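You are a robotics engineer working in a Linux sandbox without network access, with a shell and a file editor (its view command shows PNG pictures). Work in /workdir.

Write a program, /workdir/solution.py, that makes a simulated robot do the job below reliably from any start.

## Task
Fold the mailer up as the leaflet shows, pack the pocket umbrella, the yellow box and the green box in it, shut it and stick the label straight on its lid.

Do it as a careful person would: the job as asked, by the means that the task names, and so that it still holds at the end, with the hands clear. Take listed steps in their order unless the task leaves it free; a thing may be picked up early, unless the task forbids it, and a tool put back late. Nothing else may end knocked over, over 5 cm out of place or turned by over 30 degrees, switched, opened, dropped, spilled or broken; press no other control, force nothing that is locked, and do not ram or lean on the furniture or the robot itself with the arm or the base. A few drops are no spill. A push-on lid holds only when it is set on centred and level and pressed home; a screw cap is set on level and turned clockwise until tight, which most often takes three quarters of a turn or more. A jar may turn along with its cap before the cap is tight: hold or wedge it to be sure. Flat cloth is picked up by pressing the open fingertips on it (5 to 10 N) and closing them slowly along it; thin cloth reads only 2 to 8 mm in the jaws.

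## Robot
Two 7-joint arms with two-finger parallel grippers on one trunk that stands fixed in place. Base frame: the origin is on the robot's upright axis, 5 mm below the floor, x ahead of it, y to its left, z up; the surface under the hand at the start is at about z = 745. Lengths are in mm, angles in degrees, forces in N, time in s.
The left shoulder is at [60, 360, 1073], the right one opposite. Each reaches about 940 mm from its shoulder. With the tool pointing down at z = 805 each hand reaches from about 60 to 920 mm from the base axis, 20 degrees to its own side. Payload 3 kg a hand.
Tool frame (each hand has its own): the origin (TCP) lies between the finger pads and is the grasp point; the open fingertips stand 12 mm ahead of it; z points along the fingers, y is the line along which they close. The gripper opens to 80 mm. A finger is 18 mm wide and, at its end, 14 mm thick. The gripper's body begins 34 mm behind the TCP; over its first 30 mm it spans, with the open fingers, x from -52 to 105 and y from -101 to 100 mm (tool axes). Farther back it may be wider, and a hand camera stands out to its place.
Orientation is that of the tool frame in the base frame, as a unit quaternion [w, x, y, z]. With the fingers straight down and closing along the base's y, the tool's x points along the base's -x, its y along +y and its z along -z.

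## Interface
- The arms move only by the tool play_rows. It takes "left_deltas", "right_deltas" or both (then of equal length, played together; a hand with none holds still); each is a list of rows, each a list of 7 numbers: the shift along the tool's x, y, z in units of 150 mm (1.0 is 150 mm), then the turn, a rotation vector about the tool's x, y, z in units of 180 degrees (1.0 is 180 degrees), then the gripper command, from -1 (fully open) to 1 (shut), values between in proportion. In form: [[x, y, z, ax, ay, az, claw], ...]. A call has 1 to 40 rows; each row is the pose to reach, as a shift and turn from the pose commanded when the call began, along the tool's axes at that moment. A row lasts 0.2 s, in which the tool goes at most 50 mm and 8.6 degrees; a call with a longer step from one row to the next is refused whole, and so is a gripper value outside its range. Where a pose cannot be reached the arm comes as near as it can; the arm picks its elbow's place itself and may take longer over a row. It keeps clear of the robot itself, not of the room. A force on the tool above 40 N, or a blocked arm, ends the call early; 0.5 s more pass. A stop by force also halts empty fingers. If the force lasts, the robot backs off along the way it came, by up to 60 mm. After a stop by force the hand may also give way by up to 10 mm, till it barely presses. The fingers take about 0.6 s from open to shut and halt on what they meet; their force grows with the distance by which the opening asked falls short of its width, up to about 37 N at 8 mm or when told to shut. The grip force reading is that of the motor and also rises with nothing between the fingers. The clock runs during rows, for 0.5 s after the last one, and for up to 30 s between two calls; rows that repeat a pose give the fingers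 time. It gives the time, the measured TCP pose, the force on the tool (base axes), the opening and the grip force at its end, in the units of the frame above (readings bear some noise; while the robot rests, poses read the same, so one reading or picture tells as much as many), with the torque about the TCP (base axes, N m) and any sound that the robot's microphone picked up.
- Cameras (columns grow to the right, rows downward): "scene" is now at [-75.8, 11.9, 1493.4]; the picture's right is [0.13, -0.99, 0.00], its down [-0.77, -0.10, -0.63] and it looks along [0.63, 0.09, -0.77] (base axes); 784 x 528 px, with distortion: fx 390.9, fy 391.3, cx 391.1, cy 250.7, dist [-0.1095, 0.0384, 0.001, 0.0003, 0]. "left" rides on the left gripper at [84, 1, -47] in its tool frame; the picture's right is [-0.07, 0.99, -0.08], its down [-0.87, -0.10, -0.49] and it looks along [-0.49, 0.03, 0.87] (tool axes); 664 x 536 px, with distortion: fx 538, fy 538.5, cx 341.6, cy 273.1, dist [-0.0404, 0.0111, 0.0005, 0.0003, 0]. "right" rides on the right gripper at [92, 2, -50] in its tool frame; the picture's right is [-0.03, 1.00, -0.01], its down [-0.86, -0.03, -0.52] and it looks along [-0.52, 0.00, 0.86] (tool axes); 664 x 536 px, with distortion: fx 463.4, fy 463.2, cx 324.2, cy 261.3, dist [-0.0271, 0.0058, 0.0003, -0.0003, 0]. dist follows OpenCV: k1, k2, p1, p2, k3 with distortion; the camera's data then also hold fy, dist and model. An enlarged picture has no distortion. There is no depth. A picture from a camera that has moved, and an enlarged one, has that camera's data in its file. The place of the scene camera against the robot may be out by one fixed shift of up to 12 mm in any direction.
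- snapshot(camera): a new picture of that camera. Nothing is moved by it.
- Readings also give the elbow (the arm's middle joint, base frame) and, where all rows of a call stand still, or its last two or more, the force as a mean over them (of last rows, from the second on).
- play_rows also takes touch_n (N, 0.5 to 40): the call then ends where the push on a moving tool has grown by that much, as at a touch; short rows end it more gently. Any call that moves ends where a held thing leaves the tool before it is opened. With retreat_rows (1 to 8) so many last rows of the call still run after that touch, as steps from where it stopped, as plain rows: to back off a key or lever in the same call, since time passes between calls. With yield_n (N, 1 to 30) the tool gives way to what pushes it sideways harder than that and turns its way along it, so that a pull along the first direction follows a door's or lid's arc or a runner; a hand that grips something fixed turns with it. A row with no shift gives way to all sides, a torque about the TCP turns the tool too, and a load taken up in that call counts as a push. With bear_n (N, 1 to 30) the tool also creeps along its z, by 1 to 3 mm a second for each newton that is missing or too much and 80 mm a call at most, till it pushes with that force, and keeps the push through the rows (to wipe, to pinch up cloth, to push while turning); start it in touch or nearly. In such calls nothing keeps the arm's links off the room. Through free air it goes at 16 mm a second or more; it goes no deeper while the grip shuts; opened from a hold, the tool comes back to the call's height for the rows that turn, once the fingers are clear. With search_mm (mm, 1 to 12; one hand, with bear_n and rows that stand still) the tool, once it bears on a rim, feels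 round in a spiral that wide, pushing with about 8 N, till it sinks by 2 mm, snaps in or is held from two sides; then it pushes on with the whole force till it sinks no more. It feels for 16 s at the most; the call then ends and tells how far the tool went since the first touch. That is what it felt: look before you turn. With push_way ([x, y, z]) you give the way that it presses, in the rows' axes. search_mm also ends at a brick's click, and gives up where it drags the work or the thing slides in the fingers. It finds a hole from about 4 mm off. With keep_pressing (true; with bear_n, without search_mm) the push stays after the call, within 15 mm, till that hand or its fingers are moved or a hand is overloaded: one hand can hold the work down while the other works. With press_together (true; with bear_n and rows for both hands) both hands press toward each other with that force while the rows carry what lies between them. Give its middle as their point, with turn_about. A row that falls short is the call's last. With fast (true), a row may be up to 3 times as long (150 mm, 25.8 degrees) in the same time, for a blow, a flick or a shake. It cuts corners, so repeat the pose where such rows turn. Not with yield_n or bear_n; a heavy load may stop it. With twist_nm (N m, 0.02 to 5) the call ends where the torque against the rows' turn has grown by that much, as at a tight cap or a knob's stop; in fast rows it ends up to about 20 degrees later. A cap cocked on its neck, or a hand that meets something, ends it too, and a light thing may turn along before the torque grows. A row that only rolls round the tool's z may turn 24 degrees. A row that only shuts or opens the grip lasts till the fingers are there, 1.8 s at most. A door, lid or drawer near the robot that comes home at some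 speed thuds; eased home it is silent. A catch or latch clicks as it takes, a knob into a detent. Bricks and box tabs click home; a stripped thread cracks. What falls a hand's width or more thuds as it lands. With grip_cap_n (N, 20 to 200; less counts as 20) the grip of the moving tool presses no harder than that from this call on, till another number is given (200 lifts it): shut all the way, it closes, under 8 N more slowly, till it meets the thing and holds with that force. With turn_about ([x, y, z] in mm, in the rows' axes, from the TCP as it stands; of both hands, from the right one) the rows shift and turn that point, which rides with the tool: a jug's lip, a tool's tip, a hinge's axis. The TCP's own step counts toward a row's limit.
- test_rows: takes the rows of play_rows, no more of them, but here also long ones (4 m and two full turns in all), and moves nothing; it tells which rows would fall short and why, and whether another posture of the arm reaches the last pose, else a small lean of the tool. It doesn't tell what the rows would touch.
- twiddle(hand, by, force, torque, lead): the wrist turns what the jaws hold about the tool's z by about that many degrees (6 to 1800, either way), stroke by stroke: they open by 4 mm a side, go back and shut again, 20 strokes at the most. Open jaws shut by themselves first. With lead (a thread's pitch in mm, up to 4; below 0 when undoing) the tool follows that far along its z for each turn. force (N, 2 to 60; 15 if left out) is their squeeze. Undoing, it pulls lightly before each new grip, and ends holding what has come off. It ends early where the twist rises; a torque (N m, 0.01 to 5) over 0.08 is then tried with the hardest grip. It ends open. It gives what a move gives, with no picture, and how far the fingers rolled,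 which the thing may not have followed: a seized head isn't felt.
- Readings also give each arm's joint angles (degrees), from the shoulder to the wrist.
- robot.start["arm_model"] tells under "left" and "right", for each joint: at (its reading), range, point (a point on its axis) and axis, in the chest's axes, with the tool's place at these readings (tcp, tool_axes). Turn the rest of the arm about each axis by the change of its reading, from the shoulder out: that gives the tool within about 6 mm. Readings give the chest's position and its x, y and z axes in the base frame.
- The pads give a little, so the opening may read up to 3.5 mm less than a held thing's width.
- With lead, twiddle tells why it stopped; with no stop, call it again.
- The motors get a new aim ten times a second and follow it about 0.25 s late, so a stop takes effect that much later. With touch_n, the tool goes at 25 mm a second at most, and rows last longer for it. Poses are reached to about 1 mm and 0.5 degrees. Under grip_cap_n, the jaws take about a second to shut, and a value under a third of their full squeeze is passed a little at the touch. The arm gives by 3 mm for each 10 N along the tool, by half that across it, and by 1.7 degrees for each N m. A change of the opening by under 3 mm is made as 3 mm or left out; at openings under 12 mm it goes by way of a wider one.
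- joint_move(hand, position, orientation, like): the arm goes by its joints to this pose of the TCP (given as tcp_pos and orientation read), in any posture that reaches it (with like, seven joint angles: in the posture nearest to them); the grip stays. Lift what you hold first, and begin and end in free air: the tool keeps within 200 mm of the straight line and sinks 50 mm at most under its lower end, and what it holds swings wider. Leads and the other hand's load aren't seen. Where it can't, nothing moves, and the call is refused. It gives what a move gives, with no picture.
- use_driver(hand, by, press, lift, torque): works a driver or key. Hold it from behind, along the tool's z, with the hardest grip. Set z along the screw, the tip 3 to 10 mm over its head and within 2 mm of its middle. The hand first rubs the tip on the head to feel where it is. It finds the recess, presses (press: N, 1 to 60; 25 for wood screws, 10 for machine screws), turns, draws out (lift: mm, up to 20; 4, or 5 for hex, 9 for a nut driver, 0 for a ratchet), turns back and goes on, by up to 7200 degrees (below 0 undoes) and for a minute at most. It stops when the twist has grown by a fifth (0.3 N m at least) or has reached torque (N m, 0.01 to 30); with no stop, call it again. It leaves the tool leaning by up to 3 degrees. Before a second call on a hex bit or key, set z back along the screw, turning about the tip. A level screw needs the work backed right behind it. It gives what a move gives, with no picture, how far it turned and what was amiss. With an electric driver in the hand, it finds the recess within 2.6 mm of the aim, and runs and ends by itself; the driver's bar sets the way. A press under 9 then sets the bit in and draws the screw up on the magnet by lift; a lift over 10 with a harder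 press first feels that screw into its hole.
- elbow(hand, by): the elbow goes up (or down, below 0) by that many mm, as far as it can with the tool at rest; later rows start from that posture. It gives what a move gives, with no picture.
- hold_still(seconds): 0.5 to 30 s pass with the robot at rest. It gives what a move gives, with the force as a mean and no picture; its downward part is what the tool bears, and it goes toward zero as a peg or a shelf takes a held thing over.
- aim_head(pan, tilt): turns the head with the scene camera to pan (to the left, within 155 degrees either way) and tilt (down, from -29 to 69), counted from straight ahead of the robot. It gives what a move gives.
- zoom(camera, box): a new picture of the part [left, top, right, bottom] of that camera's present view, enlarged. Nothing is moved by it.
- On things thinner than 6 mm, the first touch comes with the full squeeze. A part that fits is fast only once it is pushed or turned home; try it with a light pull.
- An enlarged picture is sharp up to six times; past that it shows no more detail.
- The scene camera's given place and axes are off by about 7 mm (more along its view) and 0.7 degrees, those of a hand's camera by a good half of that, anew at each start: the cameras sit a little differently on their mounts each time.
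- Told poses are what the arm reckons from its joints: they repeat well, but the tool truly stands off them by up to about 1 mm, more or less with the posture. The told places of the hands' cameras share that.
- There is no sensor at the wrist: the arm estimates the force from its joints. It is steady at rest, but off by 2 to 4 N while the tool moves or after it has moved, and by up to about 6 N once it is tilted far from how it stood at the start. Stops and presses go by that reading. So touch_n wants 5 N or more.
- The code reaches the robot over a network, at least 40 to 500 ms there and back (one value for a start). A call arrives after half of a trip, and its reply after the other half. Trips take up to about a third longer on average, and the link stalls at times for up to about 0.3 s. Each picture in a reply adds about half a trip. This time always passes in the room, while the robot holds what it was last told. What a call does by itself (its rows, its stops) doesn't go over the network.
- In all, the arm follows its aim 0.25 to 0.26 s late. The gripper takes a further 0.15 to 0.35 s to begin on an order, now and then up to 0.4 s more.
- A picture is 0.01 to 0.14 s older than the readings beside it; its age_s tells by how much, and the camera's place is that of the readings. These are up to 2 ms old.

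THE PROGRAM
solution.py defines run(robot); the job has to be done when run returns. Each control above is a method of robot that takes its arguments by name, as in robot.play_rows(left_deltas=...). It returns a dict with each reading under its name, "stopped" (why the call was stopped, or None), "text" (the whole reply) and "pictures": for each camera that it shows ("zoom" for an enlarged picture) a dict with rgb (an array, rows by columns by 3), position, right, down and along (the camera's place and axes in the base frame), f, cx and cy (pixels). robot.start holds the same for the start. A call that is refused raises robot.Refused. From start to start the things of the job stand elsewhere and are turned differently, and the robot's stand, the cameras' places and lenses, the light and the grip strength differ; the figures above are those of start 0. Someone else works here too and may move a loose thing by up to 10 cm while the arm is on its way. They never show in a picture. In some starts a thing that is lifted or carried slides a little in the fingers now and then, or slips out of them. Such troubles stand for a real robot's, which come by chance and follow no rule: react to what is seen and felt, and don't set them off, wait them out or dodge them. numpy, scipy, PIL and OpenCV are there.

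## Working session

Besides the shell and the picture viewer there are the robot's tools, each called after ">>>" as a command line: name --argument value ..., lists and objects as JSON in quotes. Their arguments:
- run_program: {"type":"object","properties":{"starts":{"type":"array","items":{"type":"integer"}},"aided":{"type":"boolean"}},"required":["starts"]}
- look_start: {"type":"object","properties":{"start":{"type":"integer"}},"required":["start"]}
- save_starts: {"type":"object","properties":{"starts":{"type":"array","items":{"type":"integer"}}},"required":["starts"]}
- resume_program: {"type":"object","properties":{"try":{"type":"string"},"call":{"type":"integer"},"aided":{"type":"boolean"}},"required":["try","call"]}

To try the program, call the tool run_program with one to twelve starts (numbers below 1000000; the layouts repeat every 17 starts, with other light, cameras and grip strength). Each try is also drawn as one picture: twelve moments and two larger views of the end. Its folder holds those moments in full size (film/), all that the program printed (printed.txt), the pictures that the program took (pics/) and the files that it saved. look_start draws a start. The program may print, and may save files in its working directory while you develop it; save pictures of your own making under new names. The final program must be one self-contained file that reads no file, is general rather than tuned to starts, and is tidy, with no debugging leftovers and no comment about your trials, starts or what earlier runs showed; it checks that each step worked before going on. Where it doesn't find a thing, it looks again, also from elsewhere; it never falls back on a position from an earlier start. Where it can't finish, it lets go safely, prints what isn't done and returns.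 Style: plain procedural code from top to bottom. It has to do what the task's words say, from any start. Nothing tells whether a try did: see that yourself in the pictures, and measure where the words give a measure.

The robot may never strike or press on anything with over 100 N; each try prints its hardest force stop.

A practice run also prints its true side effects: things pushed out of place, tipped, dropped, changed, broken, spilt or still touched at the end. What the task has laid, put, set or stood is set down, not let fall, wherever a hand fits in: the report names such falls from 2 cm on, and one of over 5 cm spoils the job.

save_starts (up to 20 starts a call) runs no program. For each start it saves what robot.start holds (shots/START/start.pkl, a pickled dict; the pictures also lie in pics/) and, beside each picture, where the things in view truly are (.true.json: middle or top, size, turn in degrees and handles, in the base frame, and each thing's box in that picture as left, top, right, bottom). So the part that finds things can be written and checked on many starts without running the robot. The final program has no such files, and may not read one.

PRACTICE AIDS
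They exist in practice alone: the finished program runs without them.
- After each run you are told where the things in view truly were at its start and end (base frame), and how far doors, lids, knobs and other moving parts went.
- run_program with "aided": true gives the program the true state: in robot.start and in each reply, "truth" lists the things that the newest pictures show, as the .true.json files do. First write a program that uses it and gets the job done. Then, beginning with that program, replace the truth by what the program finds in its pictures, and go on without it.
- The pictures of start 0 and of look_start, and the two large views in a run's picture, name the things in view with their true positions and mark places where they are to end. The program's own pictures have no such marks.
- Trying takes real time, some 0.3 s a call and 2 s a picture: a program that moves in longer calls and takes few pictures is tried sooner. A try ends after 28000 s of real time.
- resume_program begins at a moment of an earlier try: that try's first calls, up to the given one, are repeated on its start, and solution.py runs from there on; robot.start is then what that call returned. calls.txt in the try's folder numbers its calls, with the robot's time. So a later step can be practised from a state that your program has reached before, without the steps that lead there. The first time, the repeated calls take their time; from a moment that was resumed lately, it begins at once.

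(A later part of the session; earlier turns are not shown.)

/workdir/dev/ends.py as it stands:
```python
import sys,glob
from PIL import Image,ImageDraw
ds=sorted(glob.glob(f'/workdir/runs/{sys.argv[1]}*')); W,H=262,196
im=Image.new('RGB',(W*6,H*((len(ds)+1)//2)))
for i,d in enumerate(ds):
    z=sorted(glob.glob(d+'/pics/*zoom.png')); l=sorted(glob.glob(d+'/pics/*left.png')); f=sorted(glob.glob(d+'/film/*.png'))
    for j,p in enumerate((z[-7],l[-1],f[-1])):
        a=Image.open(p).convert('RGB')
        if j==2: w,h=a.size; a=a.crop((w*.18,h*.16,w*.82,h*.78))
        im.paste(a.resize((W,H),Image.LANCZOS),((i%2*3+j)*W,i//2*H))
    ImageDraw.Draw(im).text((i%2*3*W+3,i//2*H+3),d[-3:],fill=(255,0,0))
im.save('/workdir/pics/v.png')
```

>>> run_program --starts '[241,242,243,244,245,246,247,251,252,253,254,255]'

```text
start 241: the program ran to its end; ended at 830 s after 422 calls; force stops 0; side effects: none; picture: runs/147_start241/film.png
truly, at the start (base frame, mm): mailer middle [485.0, 46.0, 743.0], turned -107.0 degrees; pocket umbrella middle [605.0, 329.0, 754.0], turned -161.0 degrees; mailer inside top [489.0, 45.0, 744.0], turned -107.0 degrees; yellow box middle [603.0, 430.0, 753.0], turned -132.0 degrees; green box middle [474.0, -385.0, 754.0], turned 108.0 degrees; label middle [623.0, -274.0, 816.0], turned -108.0 degrees; mailer left inner wall middle [542.0, 234.0, 743.0], turned to 0.0 degrees (shut 90.0, open 0.0); mailer left wall top middle [533.0, 204.0, 743.0], turned to 0.0 degrees (shut 90.0, open 0.0); mailer left outer wall middle [523.0, 173.0, 743.0], turned to 0.0 degrees (shut 90.0, open 0.0); mailer left front ear middle [436.0, 193.0, 743.0], turned to -0.0 degrees (shut 90.0, open 0.0); mailer left back ear middle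 [607.0, 142.0, 743.0], turned to 0.0 degrees (shut 90.0, open 0.0); label feeder middle [660.0, -286.0, 779.0], turned -108.0 degrees; mailer right back ear middle [534.0, -102.0, 743.0], turned to 0.0 degrees (shut 90.0, open 0.0); mailer right lid wing middle [626.0, -115.0, 743.0], turned to 0.0 degrees (shut 90.0, open 0.0); mailer right inner wall middle [429.0, -142.0, 743.0], turned to 0.0 degrees (shut 90.0, open 0.0); mailer left lid wing middle [691.0, 103.0, 743.0], turned to 0.0 degrees (shut 90.0, open 0.0)
truly, at the end (base frame, mm): label middle [526.0, 32.0, 800.0], turned -88.0 degrees; mailer left wall top middle [522.0, 157.0, 801.0], turned to 89.8 degrees (shut 90.0, open 0.0); label feeder middle [660.0, -286.0, 779.0], turned -108.0 degrees; mailer left outer wall middle [522.0, 160.0, 772.0], turned to 89.5 degrees (shut 90.0, open 0.0); mailer left inner wall middle [522.0, 153.0, 772.0], turned to 89.5 degrees (shut 90.0, open 0.0)
truly, parts that move: mailer left inner wall turns from 90 (shut) to 0 (open) degrees: 0 at the start, 0 to 106.5 on the way, 89.5 at the end; mailer left wall top turns from 90 (shut) to 0 (open) degrees: 0 at the start, 0 to 99.3 on the way, 89.8 at the end; mailer left outer wall turns from 90 (shut) to 0 (open) degrees: 0 at the start, 0 to 90.5 on the way, 89.5 at the end; mailer left front ear turns from 90 (shut) to 0 (open) degrees: -0 at the start, -0 to 153.6 on the way, 89.5 at the end; mailer left back ear turns from 90 (shut) to 0 (open) degrees: 0 at the start, 0 to 157.5 on the way, 89.5 at the end; mailer right back ear turns from 90 (shut) to 0 (open) degrees: 0 at the start, 0 to 153.4 on the way, 89.5 at the end; mailer right lid wing turns from 90 (shut) to 0 (open) degrees: 0 at the start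, 0 to 120.4 on the way, 88.9 at the end; mailer right inner wall turns from 90 (shut) to 0 (open) degrees: 0 at the start, 0 to 109.2 on the way, 90.4 at the end
The mailer is folded, packed, shut and labelled.

start 242: the program ran to its end; ended at 842 s after 435 calls; force stops 1, the hardest at 40 N; side effects: none; picture: runs/147_start242/film.png
truly, at the start (base frame, mm): mailer middle [504.0, 141.0, 744.0], turned -97.0 degrees; pocket umbrella middle [662.0, 352.0, 755.0], turned -125.0 degrees; mailer inside top [508.0, 140.0, 745.0], turned -97.0 degrees; yellow box middle [433.0, -137.0, 753.0], turned 158.0 degrees; green box middle [441.0, 425.0, 754.0], turned -64.0 degrees; label middle [566.0, -255.0, 817.0], turned -107.0 degrees; mailer left inner wall middle [527.0, 336.0, 744.0], turned to 0.0 degrees (shut 90.0, open 0.0); mailer left wall top middle [524.0, 304.0, 744.0], turned to 0.0 degrees (shut 90.0, open 0.0); mailer left outer wall middle [520.0, 272.0, 744.0], turned to -0.0 degrees (shut 90.0, open 0.0); mailer left back ear middle [608.0, 257.0, 744.0], turned to 0.0 degrees (shut 90.0, open 0.0); mailer left front ear middle [431.0, 277.0, 744.0], turned to -0.0 degrees (shut 90.0, open 0.0); mailer left lid wing middle [697.0, 232.0, 744.0], turned to 0.0 degrees (shut 90.0, open 0.0); mailer back wall middle [594.0, 130.0, 744.0], turned to 0.0 degrees (shut 90.0, open 0.0); mailer right front ear middle [401.0, 25.0, 744.0], turned to -0.0 degrees (shut 90.0, open 0.0); mailer right inner wall middle [481.0, -55.0, 744.0], turned to 0.0 degrees (shut 90.0, open 0.0); mailer right wall top middle [485.0, -23.0, 744.0], turned to 0.0 degrees (shut 90.0, open 0.0)
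truly, at the end (base frame, mm): label middle [524.0, 50.0, 801.0], turned -89.0 degrees; mailer left wall top middle [521.0, 174.0, 802.0], turned to 90.3 degrees (shut 90.0, open 0.0); label feeder middle [602.0, -266.0, 780.0], turned -107.0 degrees; mailer left outer wall middle [521.0, 177.0, 773.0], turned to 89.5 degrees (shut 90.0, open 0.0); mailer left inner wall middle [521.0, 170.0, 773.0], turned to 89.0 degrees (shut 90.0, open 0.0)
truly, parts that move: mailer left inner wall turns from 90 (shut) to 0 (open) degrees: 0 at the start, 0 to 108.5 on the way, 89 at the end; mailer left wall top turns from 90 (shut) to 0 (open) degrees: 0 at the start, 0 to 99.1 on the way, 90.3 at the end; mailer left outer wall turns from 90 (shut) to 0 (open) degrees: -0 at the start, -0 to 90.5 on the way, 89.5 at the end; mailer left back ear turns from 90 (shut) to 0 (open) degrees: 0 at the start, 0 to 156.3 on the way, 89.5 at the end; mailer left front ear turns from 90 (shut) to 0 (open) degrees: -0 at the start, -0 to 157.3 on the way, 89.5 at the end; mailer left lid wing turns from 90 (shut) to 0 (open) degrees: 0 at the start, -0.2 to 119.6 on the way, 88.9 at the end; mailer back wall turns from 90 (shut) to 0 (open) degrees: 0 at the start, 0 to 91.3 on the way, 90.7 at the end; mailer right front ear turns from 90 (shut) to 0 (open) degrees: -0 at the start, -0 to 156.9 on the way, 89.5 at the end
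Trying again: the left arm stopped: stopped in row 14 (left hand): the held thing left the tool; the commanded pose is now the measured one.
The mailer is folded, packed, shut and labelled.

start 243: the program ran to its end; ended at 428 s after 195 calls; force stops 0; side effects: none; picture: runs/147_start243/film.png
truly, at the start (base frame, mm): mailer middle [593.0, 94.0, 734.0], turned 141.0 degrees; pocket umbrella middle [637.0, 312.0, 746.0], turned -77.0 degrees; mailer inside top [590.0, 91.0, 736.0], turned 141.0 degrees; yellow box middle [490.0, 294.0, 744.0], turned -143.0 degrees; green box middle [586.0, -468.0, 746.0], turned -23.0 degrees; label middle [758.0, -387.0, 808.0], turned -117.0 degrees; mailer right front ear middle [550.0, 243.0, 734.0], turned to -0.0 degrees (shut 90.0, open 0.0); mailer right wall top middle [464.0, 197.0, 734.0], turned to 0.0 degrees (shut 90.0, open 0.0); mailer right outer wall middle [490.0, 177.0, 734.0], turned to 0.0 degrees (shut 90.0, open 0.0); mailer right inner wall middle [440.0, 217.0, 734.0], turned to 0.0 degrees (shut 90.0, open 0.0); mailer front wall middle [649.0, 164.0, 734.0], turned to 0.0 degrees (shut 90.0, open 0.0); mailer left lid wing middle [567.0, -118.0, 734.0], turned to 0.0 degrees (shut 90.0, open 0.0); mailer right back ear middle [438.0, 104.0, 734.0], turned to 0.0 degrees (shut 90.0, open 0.0); mailer left back ear middle [636.0, -55.0, 734.0], turned to 0.0 degrees (shut 90.0, open 0.0); mailer tuck flap middle [426.0, -112.0, 734.0], turned to -0.0 degrees (shut 90.0, open 0.0); mailer lid middle [480.0, -46.0, 734.0], turned to -0.0 degrees (shut 90.0, open 0.0)
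truly, at the end (base frame, mm): mailer middle [532.0, -4.0, 734.0], turned -87.0 degrees; pocket umbrella middle [712.0, 379.0, 746.0], turned -77.0 degrees; mailer inside top [536.0, -4.0, 736.0], turned -87.0 degrees; yellow box middle [486.0, 438.0, 744.0], turned -143.0 degrees; green box middle [552.0, -518.0, 746.0], turned -23.0 degrees; label middle [758.0, -387.0, 808.0], turned -117.0 degrees; mailer right inner wall middle [541.0, -191.0, 776.0], turned to 1.2 degrees (shut 90.0, open 0.0)
truly, parts that move: mailer right front ear turns from 90 (shut) to 0 (open) degrees: -0 at the start, -0 to 156.5 on the way, 80.9 at the end; mailer right wall top turns from 90 (shut) to 0 (open) degrees: 0 at the start, 0 to 5.8 on the way, 1.2 at the end; mailer right outer wall turns from 90 (shut) to 0 (open) degrees: 0 at the start, -0.6 to 74.2 on the way, 25.4 at the end; mailer right inner wall turns from 90 (shut) to 0 (open) degrees: 0 at the start, 0 to 4.7 on the way, 1.2 at the end; mailer front wall turns from 90 (shut) to 0 (open) degrees: 0 at the start, 0 to 89.4 on the way, 51.7 at the end; mailer left lid wing turns from 90 (shut) to 0 (open) degrees: 0 at the start, 0 to 0.2 on the way, 0.2 at the end; mailer right back ear turns from 90 (shut) to 0 (open) degrees: 0 at the start, 0 to 154.3 on the way, 80.2 at the end; mailer left back ear turns from 90 (shut) to 0 (open) degrees: 0 at the start, 0 to 156.2 on the way, 80.8 at the end
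Stopped: the back wall does not stay up. Not done: fold the right side, fold the left side, pack the items, shut the lid, lay the label on the lid, press the label on.

start 244: the program ran to its end; ended at 844 s after 433 calls; force stops 0; side effects: none; picture: runs/147_start244/film.png
truly, at the start (base frame, mm): mailer middle [528.0, -36.0, 751.0], turned -25.0 degrees; pocket umbrella middle [555.0, 336.0, 763.0], turned 100.0 degrees; mailer inside top [530.0, -33.0, 753.0], turned -25.0 degrees; yellow box middle [526.0, -251.0, 761.0], turned -72.0 degrees; green box middle [449.0, 327.0, 761.0], turned -53.0 degrees; label middle [624.0, -331.0, 825.0], turned -70.0 degrees; mailer tuck flap middle [641.0, 203.0, 751.0], turned to -0.0 degrees (shut 90.0, open 0.0); mailer lid middle [605.0, 126.0, 751.0], turned to -0.0 degrees (shut 90.0, open 0.0); mailer right front ear middle [605.0, -171.0, 751.0], turned to -0.0 degrees (shut 90.0, open 0.0); mailer front wall middle [490.0, -118.0, 751.0], turned to 0.0 degrees (shut 90.0, open 0.0); mailer right lid wing middle [708.0, 79.0, 751.0], turned to 0.0 degrees (shut 90.0, open 0.0); mailer left lid wing middle [503.0, 176.0, 751.0], turned to 0.0 degrees (shut 90.0, open 0.0); leaflet middle [864.0, 87.0, 883.0], turned -86.0 degrees; label feeder middle [660.0, -318.0, 787.0], turned -70.0 degrees; mailer back wall middle [567.0, 46.0, 751.0], turned to -0.0 degrees (shut 90.0, open 0.0); mailer right outer wall middle [648.0, -93.0, 751.0], turned to 0.0 degrees (shut 90.0, open 0.0)
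truly, at the end (base frame, mm): label middle [524.0, -19.0, 809.0], turned -89.0 degrees; label feeder middle [660.0, -318.0, 787.0], turned -70.0 degrees
truly, parts that move: mailer tuck flap turns from 90 (shut) to 0 (open) degrees: -0 at the start, -1.2 to 113.5 on the way, 88 at the end; mailer lid turns from 90 (shut) to 0 (open) degrees: -0 at the start, -51 to 91.5 on the way, 91.5 at the end; mailer right front ear turns from 90 (shut) to 0 (open) degrees: -0 at the start, -0 to 156.9 on the way, 89.5 at the end; mailer front wall turns from 90 (shut) to 0 (open) degrees: 0 at the start, 0 to 89.4 on the way, 89.4 at the end; mailer right lid wing turns from 90 (shut) to 0 (open) degrees: 0 at the start, 0 to 120.1 on the way, 88.9 at the end; mailer left lid wing turns from 90 (shut) to 0 (open) degrees: 0 at the start, -0.3 to 119 on the way, 88.9 at the end; mailer back wall turns from 90 (shut) to 0 (open) degrees: -0 at the start, -0 to 116.2 on the way, 90.7 at the end; mailer right outer wall turns from 90 (shut) to 0 (open) degrees: 0 at the start, 0 to 90.5 on the way, 89.5 at the end
The mailer is folded, packed, shut and labelled.

start 245: the program ran to its end; ended at 834 s after 425 calls; force stops 1, the hardest at 40 N; side effects: none; picture: runs/147_start245/film.png
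truly, at the start (base frame, mm): mailer middle [499.0, 30.0, 747.0], turned 42.0 degrees; pocket umbrella middle [570.0, 427.0, 759.0], turned -38.0 degrees; mailer inside top [496.0, 33.0, 749.0], turned 42.0 degrees; yellow box middle [635.0, 287.0, 757.0], turned -5.0 degrees; green box middle [442.0, -216.0, 758.0], turned 119.0 degrees; label middle [605.0, -327.0, 821.0], turned -119.0 degrees; label feeder middle [638.0, -346.0, 783.0], turned -119.0 degrees; mailer right lid wing middle [462.0, 240.0, 747.0], turned to 0.0 degrees (shut 90.0, open 0.0); mailer right back ear middle [534.0, 181.0, 747.0], turned to 0.0 degrees (shut 90.0, open 0.0); mailer lid middle [379.0, 163.0, 747.0], turned to -0.0 degrees (shut 90.0, open 0.0); mailer tuck flap middle [322.0, 227.0, 747.0], turned to -0.0 degrees (shut 90.0, open 0.0); mailer back wall middle [438.0, 97.0, 747.0], turned to -0.0 degrees (shut 90.0, open 0.0); mailer left front ear middle [464.0, -121.0, 747.0], turned to -0.0 degrees (shut 90.0, open 0.0); mailer right outer wall middle [598.0, 118.0, 747.0], turned to 0.0 degrees (shut 90.0, open 0.0); mailer right wall top middle [622.0, 140.0, 747.0], turned to 0.0 degrees (shut 90.0, open 0.0); mailer right inner wall middle [645.0, 161.0, 747.0], turned to 0.0 degrees (shut 90.0, open 0.0)
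truly, at the end (base frame, mm): label middle [523.0, -17.0, 805.0], turned -89.0 degrees; label feeder middle [638.0, -346.0, 783.0], turned -119.0 degrees
truly, parts that move: mailer right lid wing turns from 90 (shut) to 0 (open) degrees: 0 at the start, 0 to 120.7 on the way, 88.9 at the end; mailer right back ear turns from 90 (shut) to 0 (open) degrees: 0 at the start, 0 to 155.5 on the way, 89.5 at the end; mailer lid turns from 90 (shut) to 0 (open) degrees: -0 at the start, -52.1 to 91.5 on the way, 91.5 at the end; mailer tuck flap turns from 90 (shut) to 0 (open) degrees: -0 at the start, -0.1 to 113.9 on the way, 88 at the end; mailer back wall turns from 90 (shut) to 0 (open) degrees: -0 at the start, -0 to 91.3 on the way, 90.7 at the end; mailer left front ear turns from 90 (shut) to 0 (open) degrees: -0 at the start, -0 to 157.3 on the way, 89.5 at the end; mailer right outer wall turns from 90 (shut) to 0 (open) degrees: 0 at the start, 0 to 90.5 on the way, 89.5 at the end; mailer right wall top turns from 90 (shut) to 0 (open) degrees: 0 at the start, 0 to 99.4 on the way, 89 at the end
The mailer is folded, packed, shut and labelled.

start 246: the program ran to its end; ended at 906 s after 440 calls; force stops 0; side effects: none; picture: runs/147_start246/film.png
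truly, at the start (base frame, mm): mailer middle [424.0, -41.0, 732.0], turned -76.0 degrees; pocket umbrella middle [516.0, 371.0, 743.0], turned 130.0 degrees; mailer inside top [428.0, -40.0, 734.0], turned -76.0 degrees; yellow box middle [290.0, 270.0, 741.0], turned -67.0 degrees; green box middle [353.0, -289.0, 742.0], turned 146.0 degrees; label middle [626.0, -342.0, 806.0], turned -96.0 degrees; label feeder middle [664.0, -346.0, 768.0], turned -96.0 degrees; mailer left back ear middle [480.0, 104.0, 732.0], turned to 0.0 degrees (shut 90.0, open 0.0); mailer left inner wall middle [376.0, 149.0, 732.0], turned to 0.0 degrees (shut 90.0, open 0.0); mailer left wall top middle [384.0, 119.0, 732.0], turned to 0.0 degrees (shut 90.0, open 0.0); mailer left lid wing middle [572.0, 113.0, 732.0], turned to 0.0 degrees (shut 90.0, open 0.0); mailer right inner wall middle [473.0, -232.0, 732.0], turned to 0.0 degrees (shut 90.0, open 0.0); mailer left outer wall middle [392.0, 87.0, 732.0], turned to 0.0 degrees (shut 90.0, open 0.0); mailer right wall top middle [465.0, -201.0, 732.0], turned to 0.0 degrees (shut 90.0, open 0.0); mailer right back ear middle [542.0, -143.0, 732.0], turned to 0.0 degrees (shut 90.0, open 0.0); mailer right outer wall middle [457.0, -170.0, 732.0], turned to 0.0 degrees (shut 90.0, open 0.0)
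truly, at the end (base frame, mm): label middle [515.0, -18.0, 789.0], turned -91.0 degrees; label feeder middle [664.0, -346.0, 768.0], turned -96.0 degrees
truly, parts that move: mailer left back ear turns from 90 (shut) to 0 (open) degrees: 0 at the start, 0 to 156.5 on the way, 89.5 at the end; mailer left inner wall turns from 90 (shut) to 0 (open) degrees: 0 at the start, 0 to 102 on the way, 89.9 at the end; mailer left wall top turns from 90 (shut) to 0 (open) degrees: 0 at the start, 0 to 99.3 on the way, 89.4 at the end; mailer left lid wing turns from 90 (shut) to 0 (open) degrees: 0 at the start, -0.3 to 120 on the way, 88.9 at the end; mailer right inner wall turns from 90 (shut) to 0 (open) degrees: 0 at the start, 0 to 106.3 on the way, 90 at the end; mailer left outer wall turns from 90 (shut) to 0 (open) degrees: 0 at the start, 0 to 90.5 on the way, 89.5 at the end; mailer right wall top turns from 90 (shut) to 0 (open) degrees: 0 at the start, 0 to 99.4 on the way, 89.3 at the end; mailer right back ear turns from 90 (shut) to 0 (open) degrees: 0 at the start, 0 to 155.2 on the way, 89.5 at the end
Trying again: the left arm stopped: stopped in row 10 (left hand): the held thing left the tool; the commanded pose is now the measured one.
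The mailer is folded, packed, shut and labelled.

start 247: the program ran to its end; ended at 928 s after 415 calls; force stops 0; side effects: none; picture: runs/147_start247/film.png
truly, at the start (base frame, mm): mailer middle [426.0, 68.0, 740.0], turned -72.0 degrees; pocket umbrella middle [651.0, 373.0, 751.0], turned -84.0 degrees; mailer inside top [430.0, 69.0, 742.0], turned -72.0 degrees; yellow box middle [426.0, 416.0, 750.0], turned -126.0 degrees; green box middle [464.0, -199.0, 751.0], turned 44.0 degrees; label middle [628.0, -191.0, 814.0], turned -86.0 degrees; label feeder middle [666.0, -189.0, 776.0], turned -86.0 degrees; mailer right back ear middle [549.0, -27.0, 740.0], turned to 0.0 degrees (shut 90.0, open 0.0); mailer right inner wall middle [485.0, -120.0, 740.0], turned to 0.0 degrees (shut 90.0, open 0.0); mailer right wall top middle [476.0, -89.0, 740.0], turned to 0.0 degrees (shut 90.0, open 0.0); mailer right lid wing middle [633.0, 14.0, 740.0], turned to 0.0 degrees (shut 90.0, open 0.0); mailer right outer wall middle [466.0, -58.0, 740.0], turned to 0.0 degrees (shut 90.0, open 0.0); mailer left lid wing middle [564.0, 230.0, 740.0], turned to 0.0 degrees (shut 90.0, open 0.0); mailer left back ear middle [473.0, 216.0, 740.0], turned to 0.0 degrees (shut 90.0, open 0.0); mailer right front ear middle [379.0, -80.0, 740.0], turned to -0.0 degrees (shut 90.0, open 0.0); mailer left inner wall middle [367.0, 256.0, 740.0], turned to 0.0 degrees (shut 90.0, open 0.0)
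truly, at the end (base frame, mm): label middle [493.0, 111.0, 797.0], turned -92.0 degrees; mailer left wall top middle [495.0, 235.0, 798.0], turned to 90.3 degrees (shut 90.0, open 0.0); mailer left outer wall middle [495.0, 238.0, 769.0], turned to 89.5 degrees (shut 90.0, open 0.0); mailer left inner wall middle [495.0, 231.0, 770.0], turned to 89.0 degrees (shut 90.0, open 0.0); tin lid middle [340.0, -803.0, 892.0], turned 178.0 degrees; grease tin middle [340.0, -803.0, 870.0], turned 178.0 degrees; mailer lid middle [496.0, 135.0, 796.0], turned to 91.5 degrees (shut 90.0, open 0.0); mailer front wall middle [434.0, 134.0, 769.0], turned to 89.4 degrees (shut 90.0, open 0.0); mailer tuck flap middle [437.0, 134.0, 768.0], turned to 88.0 degrees (shut 90.0, open 0.0)
truly, parts that move: mailer right back ear turns from 90 (shut) to 0 (open) degrees: 0 at the start, 0 to 154 on the way, 89.5 at the end; mailer right inner wall turns from 90 (shut) to 0 (open) degrees: 0 at the start, 0 to 107.1 on the way, 92.1 at the end; mailer right wall top turns from 90 (shut) to 0 (open) degrees: 0 at the start, 0 to 99.4 on the way, 87.2 at the end; mailer right lid wing turns from 90 (shut) to 0 (open) degrees: 0 at the start, -0.1 to 120.4 on the way, 88.9 at the end; mailer right outer wall turns from 90 (shut) to 0 (open) degrees: 0 at the start, 0 to 90.5 on the way, 89.5 at the end; mailer left lid wing turns from 90 (shut) to 0 (open) degrees: 0 at the start, -0.6 to 120.1 on the way, 88.9 at the end; mailer left back ear turns from 90 (shut) to 0 (open) degrees: 0 at the start, 0 to 155.8 on the way, 89.5 at the end; mailer right front ear turns from 90 (shut) to 0 (open) degrees: -0 at the start, -0 to 159.7 on the way, 89.5 at the end
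The mailer is folded, packed, shut and labelled.

start 251: the program ran to its end; ended at 827 s after 410 calls; force stops 0; side effects: none; picture: runs/147_start251/film.png
truly, at the start (base frame, mm): mailer middle [637.0, -44.0, 739.0], turned 141.0 degrees; pocket umbrella middle [770.0, 370.0, 750.0], turned 63.0 degrees; mailer inside top [634.0, -47.0, 741.0], turned 141.0 degrees; yellow box middle [581.0, -418.0, 748.0], turned 56.0 degrees; green box middle [634.0, 238.0, 750.0], turned -59.0 degrees; label middle [756.0, -347.0, 813.0], turned -80.0 degrees; mailer lid middle [524.0, -184.0, 739.0], turned to -0.0 degrees (shut 90.0, open 0.0); mailer tuck flap middle [471.0, -250.0, 739.0], turned to -0.0 degrees (shut 90.0, open 0.0); mailer left lid wing middle [612.0, -256.0, 739.0], turned to 0.0 degrees (shut 90.0, open 0.0); mailer back wall middle [580.0, -115.0, 739.0], turned to -0.0 degrees (shut 90.0, open 0.0); mailer right lid wing middle [435.0, -114.0, 739.0], turned to 0.0 degrees (shut 90.0, open 0.0); mailer left back ear middle [680.0, -193.0, 739.0], turned to 0.0 degrees (shut 90.0, open 0.0); mailer right back ear middle [482.0, -34.0, 739.0], turned to 0.0 degrees (shut 90.0, open 0.0); mailer left outer wall middle [740.0, -127.0, 739.0], turned to 0.0 degrees (shut 90.0, open 0.0); mailer left wall top middle [765.0, -148.0, 739.0], turned to 0.0 degrees (shut 90.0, open 0.0); label feeder middle [793.0, -340.0, 775.0], turned -80.0 degrees
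truly, at the end (base frame, mm): label middle [572.0, -28.0, 796.0], turned -91.0 degrees
truly, parts that move: mailer lid turns from 90 (shut) to 0 (open) degrees: -0 at the start, -27.5 to 91.5 on the way, 91.5 at the end; mailer tuck flap turns from 90 (shut) to 0 (open) degrees: -0 at the start, -0.5 to 113.1 on the way, 88 at the end; mailer left lid wing turns from 90 (shut) to 0 (open) degrees: 0 at the start, 0 to 118.9 on the way, 88.9 at the end; mailer back wall turns from 90 (shut) to 0 (open) degrees: -0 at the start, -0 to 116.1 on the way, 90.7 at the end; mailer right lid wing turns from 90 (shut) to 0 (open) degrees: 0 at the start, 0 to 120.1 on the way, 88.9 at the end; mailer left back ear turns from 90 (shut) to 0 (open) degrees: 0 at the start, 0 to 156.4 on the way, 89.5 at the end; mailer right back ear turns from 90 (shut) to 0 (open) degrees: 0 at the start, 0 to 152.6 on the way, 89.5 at the end; mailer left outer wall turns from 90 (shut) to 0 (open) degrees: 0 at the start, 0 to 90.5 on the way, 89.5 at the end
The mailer is folded, packed, shut and labelled.

start 252: the program ran to its end; ended at 859 s after 434 calls; force stops 0; side effects: none; picture: runs/147_start252/film.png
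truly, at the start (base frame, mm): mailer middle [429.0, -67.0, 748.0], turned -90.0 degrees; pocket umbrella middle [711.0, 260.0, 760.0], turned 83.0 degrees; mailer inside top [433.0, -67.0, 750.0], turned -90.0 degrees; yellow box middle [376.0, -401.0, 758.0], turned 104.0 degrees; green box middle [483.0, 343.0, 759.0], turned 50.0 degrees; label middle [503.0, -400.0, 822.0], turned -118.0 degrees; mailer right wall top middle [430.0, -232.0, 748.0], turned to 0.0 degrees (shut 90.0, open 0.0); mailer right inner wall middle [430.0, -264.0, 748.0], turned to 0.0 degrees (shut 90.0, open 0.0); mailer right outer wall middle [430.0, -200.0, 748.0], turned to 0.0 degrees (shut 90.0, open 0.0); mailer right back ear middle [519.0, -194.0, 748.0], turned to 0.0 degrees (shut 90.0, open 0.0); mailer right front ear middle [340.0, -195.0, 748.0], turned to -0.0 degrees (shut 90.0, open 0.0); mailer left inner wall middle [428.0, 130.0, 748.0], turned to 0.0 degrees (shut 90.0, open 0.0); mailer left back ear middle [518.0, 60.0, 748.0], turned to 0.0 degrees (shut 90.0, open 0.0); label feeder middle [537.0, -418.0, 784.0], turned -118.0 degrees; mailer left wall top middle [428.0, 98.0, 748.0], turned to 0.0 degrees (shut 90.0, open 0.0); mailer left lid wing middle [609.0, 47.0, 748.0], turned to 0.0 degrees (shut 90.0, open 0.0)
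truly, at the end (base frame, mm): label middle [521.0, -17.0, 806.0], turned -92.0 degrees; label feeder middle [537.0, -418.0, 784.0], turned -118.0 degrees
truly, parts that move: mailer right wall top turns from 90 (shut) to 0 (open) degrees: 0 at the start, 0 to 98.9 on the way, 89.2 at the end; mailer right inner wall turns from 90 (shut) to 0 (open) degrees: 0 at the start, 0 to 109.2 on the way, 90.1 at the end; mailer right outer wall turns from 90 (shut) to 0 (open) degrees: 0 at the start, 0 to 90.5 on the way, 89.5 at the end; mailer right back ear turns from 90 (shut) to 0 (open) degrees: 0 at the start, 0 to 154.3 on the way, 89.5 at the end; mailer right front ear turns from 90 (shut) to 0 (open) degrees: -0 at the start, -0 to 156.5 on the way, 89.5 at the end; mailer left inner wall turns from 90 (shut) to 0 (open) degrees: 0 at the start, 0 to 105.4 on the way, 89.7 at the end; mailer left back ear turns from 90 (shut) to 0 (open) degrees: 0 at the start, 0 to 157.3 on the way, 89.5 at the end; mailer left wall top turns from 90 (shut) to 0 (open) degrees: 0 at the start, 0 to 99.2 on the way, 89.6 at the end
The mailer is folded, packed, shut and labelled.

start 253: the program ran to its end; ended at 816 s after 412 calls; force stops 0; side effects: none; picture: runs/147_start253/film.png
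truly, at the start (base frame, mm): mailer middle [533.0, 74.0, 734.0], turned -84.0 degrees; pocket umbrella middle [733.0, 348.0, 745.0], turned -75.0 degrees; mailer inside top [537.0, 74.0, 735.0], turned -84.0 degrees; yellow box middle [611.0, -193.0, 744.0], turned 61.0 degrees; green box middle [427.0, 300.0, 745.0], turned 76.0 degrees; label middle [691.0, -352.0, 807.0], turned -93.0 degrees; mailer left back ear middle [608.0, 210.0, 734.0], turned to 0.0 degrees (shut 90.0, open 0.0); mailer left inner wall middle [512.0, 269.0, 734.0], turned to 0.0 degrees (shut 90.0, open 0.0); mailer left wall top middle [515.0, 238.0, 734.0], turned to 0.0 degrees (shut 90.0, open 0.0); mailer left outer wall middle [519.0, 206.0, 734.0], turned to 0.0 degrees (shut 90.0, open 0.0); mailer left lid wing middle [701.0, 206.0, 734.0], turned to 0.0 degrees (shut 90.0, open 0.0); mailer left front ear middle [431.0, 191.0, 734.0], turned to -0.0 degrees (shut 90.0, open 0.0); mailer back wall middle [623.0, 83.0, 734.0], turned to -0.0 degrees (shut 90.0, open 0.0); mailer right inner wall middle [553.0, -122.0, 734.0], turned to 0.0 degrees (shut 90.0, open 0.0); mailer right back ear middle [635.0, -43.0, 734.0], turned to 0.0 degrees (shut 90.0, open 0.0); mailer right wall top middle [550.0, -90.0, 734.0], turned to 0.0 degrees (shut 90.0, open 0.0)
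truly, at the end (base frame, mm): label middle [517.0, -24.0, 791.0], turned -88.0 degrees
truly, parts that move: mailer left back ear turns from 90 (shut) to 0 (open) degrees: 0 at the start, 0 to 157.3 on the way, 89.5 at the end; mailer left inner wall turns from 90 (shut) to 0 (open) degrees: 0 at the start, 0 to 107.8 on the way, 90.1 at the end; mailer left wall top turns from 90 (shut) to 0 (open) degrees: 0 at the start, 0 to 99.3 on the way, 89.2 at the end; mailer left outer wall turns from 90 (shut) to 0 (open) degrees: 0 at the start, 0 to 90.5 on the way, 89.5 at the end; mailer left lid wing turns from 90 (shut) to 0 (open) degrees: 0 at the start, -0.2 to 119.2 on the way, 88.9 at the end; mailer left front ear turns from 90 (shut) to 0 (open) degrees: -0 at the start, -0 to 157.3 on the way, 89.5 at the end; mailer back wall turns from 90 (shut) to 0 (open) degrees: -0 at the start, -0 to 91.3 on the way, 90.7 at the end; mailer right inner wall turns from 90 (shut) to 0 (open) degrees: 0 at the start, 0 to 107 on the way, 89.4 at the end
The mailer is folded, packed, shut and labelled.

start 254: the program ran to its end; ended at 901 s after 435 calls; force stops 0; side effects: none; picture: runs/147_start254/film.png
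truly, at the start (base frame, mm): mailer middle [478.0, -62.0, 739.0], turned -60.0 degrees; pocket umbrella middle [548.0, 335.0, 750.0], turned 126.0 degrees; mailer inside top [481.0, -60.0, 740.0], turned -60.0 degrees; yellow box middle [476.0, -403.0, 749.0], turned 175.0 degrees; green box middle [513.0, 198.0, 749.0], turned -43.0 degrees; label middle [593.0, -342.0, 812.0], turned -63.0 degrees; label feeder middle [627.0, -325.0, 775.0], turned -63.0 degrees; mailer left lid wing middle [576.0, 127.0, 739.0], turned to 0.0 degrees (shut 90.0, open 0.0); mailer right inner wall middle [577.0, -232.0, 739.0], turned to 0.0 degrees (shut 90.0, open 0.0); mailer tuck flap middle [706.0, 72.0, 739.0], turned to -0.0 degrees (shut 90.0, open 0.0); mailer lid middle [632.0, 29.0, 739.0], turned to -0.0 degrees (shut 90.0, open 0.0); mailer right wall top middle [561.0, -205.0, 739.0], turned to 0.0 degrees (shut 90.0, open 0.0); mailer left back ear middle [490.0, 93.0, 739.0], turned to 0.0 degrees (shut 90.0, open 0.0); mailer right front ear middle [465.0, -217.0, 739.0], turned to -0.0 degrees (shut 90.0, open 0.0); mailer right outer wall middle [545.0, -177.0, 739.0], turned to 0.0 degrees (shut 90.0, open 0.0); mailer back wall middle [556.0, -16.0, 739.0], turned to -0.0 degrees (shut 90.0, open 0.0)
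truly, at the end (base frame, mm): label middle [510.0, -13.0, 796.0], turned -92.0 degrees; label feeder middle [627.0, -325.0, 775.0], turned -63.0 degrees
truly, parts that move: mailer left lid wing turns from 90 (shut) to 0 (open) degrees: 0 at the start, -0.6 to 119.7 on the way, 88.9 at the end; mailer right inner wall turns from 90 (shut) to 0 (open) degrees: 0 at the start, 0 to 109.5 on the way, 89.9 at the end; mailer tuck flap turns from 90 (shut) to 0 (open) degrees: -0 at the start, -0.4 to 114 on the way, 88 at the end; mailer lid turns from 90 (shut) to 0 (open) degrees: -0 at the start, -43.4 to 91.5 on the way, 91.5 at the end; mailer right wall top turns from 90 (shut) to 0 (open) degrees: 0 at the start, 0 to 99.2 on the way, 89.4 at the end; mailer left back ear turns from 90 (shut) to 0 (open) degrees: 0 at the start, 0 to 156.2 on the way, 89.5 at the end; mailer right front ear turns from 90 (shut) to 0 (open) degrees: -0 at the start, -0 to 157.5 on the way, 89.5 at the end; mailer right outer wall turns from 90 (shut) to 0 (open) degrees: 0 at the start, 0 to 90.5 on the way, 89.5 at the end
The mailer is folded, packed, shut and labelled.

start 255: the program ran to its end; ended at 821 s after 419 calls; force stops 0; side effects: none; picture: runs/147_start255/film.png
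truly, at the start (base frame, mm): mailer middle [448.0, 7.0, 746.0], turned -98.0 degrees; pocket umbrella middle [624.0, 366.0, 758.0], turned 28.0 degrees; mailer inside top [452.0, 7.0, 748.0], turned -98.0 degrees; yellow box middle [503.0, -313.0, 757.0], turned -140.0 degrees; green box middle [476.0, 403.0, 757.0], turned 157.0 degrees; label middle [656.0, -280.0, 820.0], turned -130.0 degrees; mailer right back ear middle [520.0, -131.0, 746.0], turned to 0.0 degrees (shut 90.0, open 0.0); mailer right lid wing middle [612.0, -129.0, 746.0], turned to 0.0 degrees (shut 90.0, open 0.0); mailer right wall top middle [426.0, -156.0, 746.0], turned to 0.0 degrees (shut 90.0, open 0.0); mailer right inner wall middle [422.0, -188.0, 746.0], turned to 0.0 degrees (shut 90.0, open 0.0); mailer right outer wall middle [430.0, -124.0, 746.0], turned to 0.0 degrees (shut 90.0, open 0.0); mailer left back ear middle [553.0, 122.0, 746.0], turned to 0.0 degrees (shut 90.0, open 0.0); mailer left inner wall middle [474.0, 202.0, 746.0], turned to 0.0 degrees (shut 90.0, open 0.0); label feeder middle [685.0, -305.0, 782.0], turned -130.0 degrees; mailer left lid wing middle [642.0, 96.0, 746.0], turned to 0.0 degrees (shut 90.0, open 0.0); mailer left wall top middle [469.0, 171.0, 746.0], turned to 0.0 degrees (shut 90.0, open 0.0)
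truly, at the end (base frame, mm): label middle [502.0, 5.0, 804.0], turned -91.0 degrees; mailer left wall top middle [498.0, 127.0, 805.0], turned to 89.4 degrees (shut 90.0, open 0.0); label feeder middle [685.0, -304.0, 782.0], turned -131.0 degrees
truly, parts that move: mailer right back ear turns from 90 (shut) to 0 (open) degrees: 0 at the start, 0 to 153.9 on the way, 89.5 at the end; mailer right lid wing turns from 90 (shut) to 0 (open) degrees: 0 at the start, 0 to 119.8 on the way, 88.9 at the end; mailer right wall top turns from 90 (shut) to 0 (open) degrees: 0 at the start, 0 to 99.1 on the way, 90.2 at the end; mailer right inner wall turns from 90 (shut) to 0 (open) degrees: 0 at the start, 0 to 108.4 on the way, 89.1 at the end; mailer right outer wall turns from 90 (shut) to 0 (open) degrees: 0 at the start, 0 to 90.5 on the way, 89.5 at the end; mailer left back ear turns from 90 (shut) to 0 (open) degrees: 0 at the start, 0 to 155.2 on the way, 89.5 at the end; mailer left inner wall turns from 90 (shut) to 0 (open) degrees: 0 at the start, 0 to 107.9 on the way, 89.9 at the end; mailer left lid wing turns from 90 (shut) to 0 (open) degrees: 0 at the start, -0.2 to 119.9 on the way, 88.9 at the end
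The mailer is folded, packed, shut and labelled.
```

```bash
cd /workdir; python3 dev/ends.py 147
```

```text
(no output)
```

View /workdir/pics/v.png

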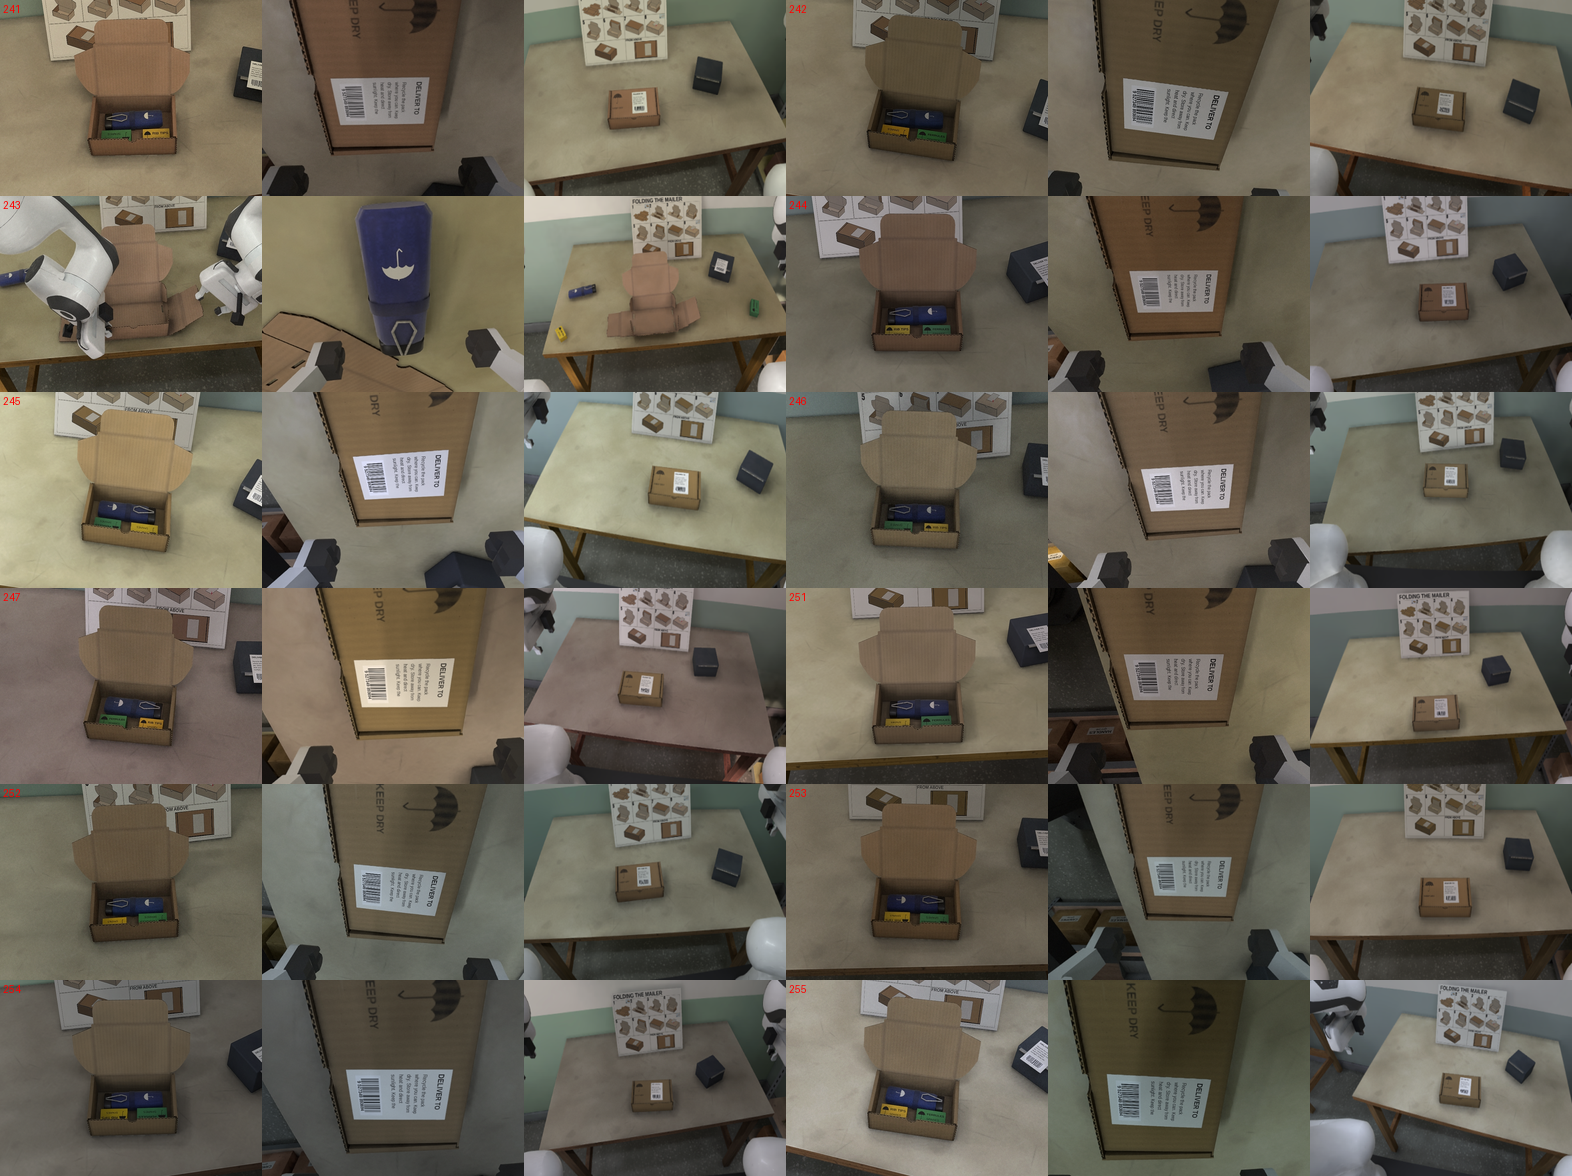

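```bash
cd /workdir && ls && diff solution.py dev/bak/final147.py && echo same && wc -l solution.py src/* && ls runs/147_start243 && cat runs/147_start243/printed.txt && ls runs/147_start243/pics | tail -30
```

```text
__pycache__
dev
pics
runs
shots
solution.py
src
start0
same
  1695 solution.py
   266 src/10_core.py
   118 src/20_camera.py
   145 src/22_mailer.py
   162 src/24_things.py
   115 src/30_survey.py
   117 src/35_room.py
   181 src/40_start.py
   286 src/50_fold.py
    79 src/60_pack.py
   136 src/70_shut.py
    97 src/80_label.py
    31 src/90_job.py
  3428 total
calls.txt
film
film.png
pics
printed.txt
solution.py
Stopped: the back wall does not stay up. Not done: fold the right side, fold the left side, pack the items, shut the lid, lay the label on the lid, press the label on.
100_scene.json
100_scene.png
101_zoom.json
101_zoom.png
116_scene.json
116_scene.png
117_zoom.json
117_zoom.png
133_scene.json
133_scene.png
134_zoom.json
134_zoom.png
156_zoom.json
156_zoom.png
188_zoom.json
188_zoom.png
194_zoom.json
194_zoom.png
203_zoom.json
203_zoom.png
207_zoom.json
207_zoom.png
210_zoom.json
210_zoom.png
214_zoom.json
214_zoom.png
217_zoom.json
217_zoom.png
220_zoom.json
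220_zoom.png
```

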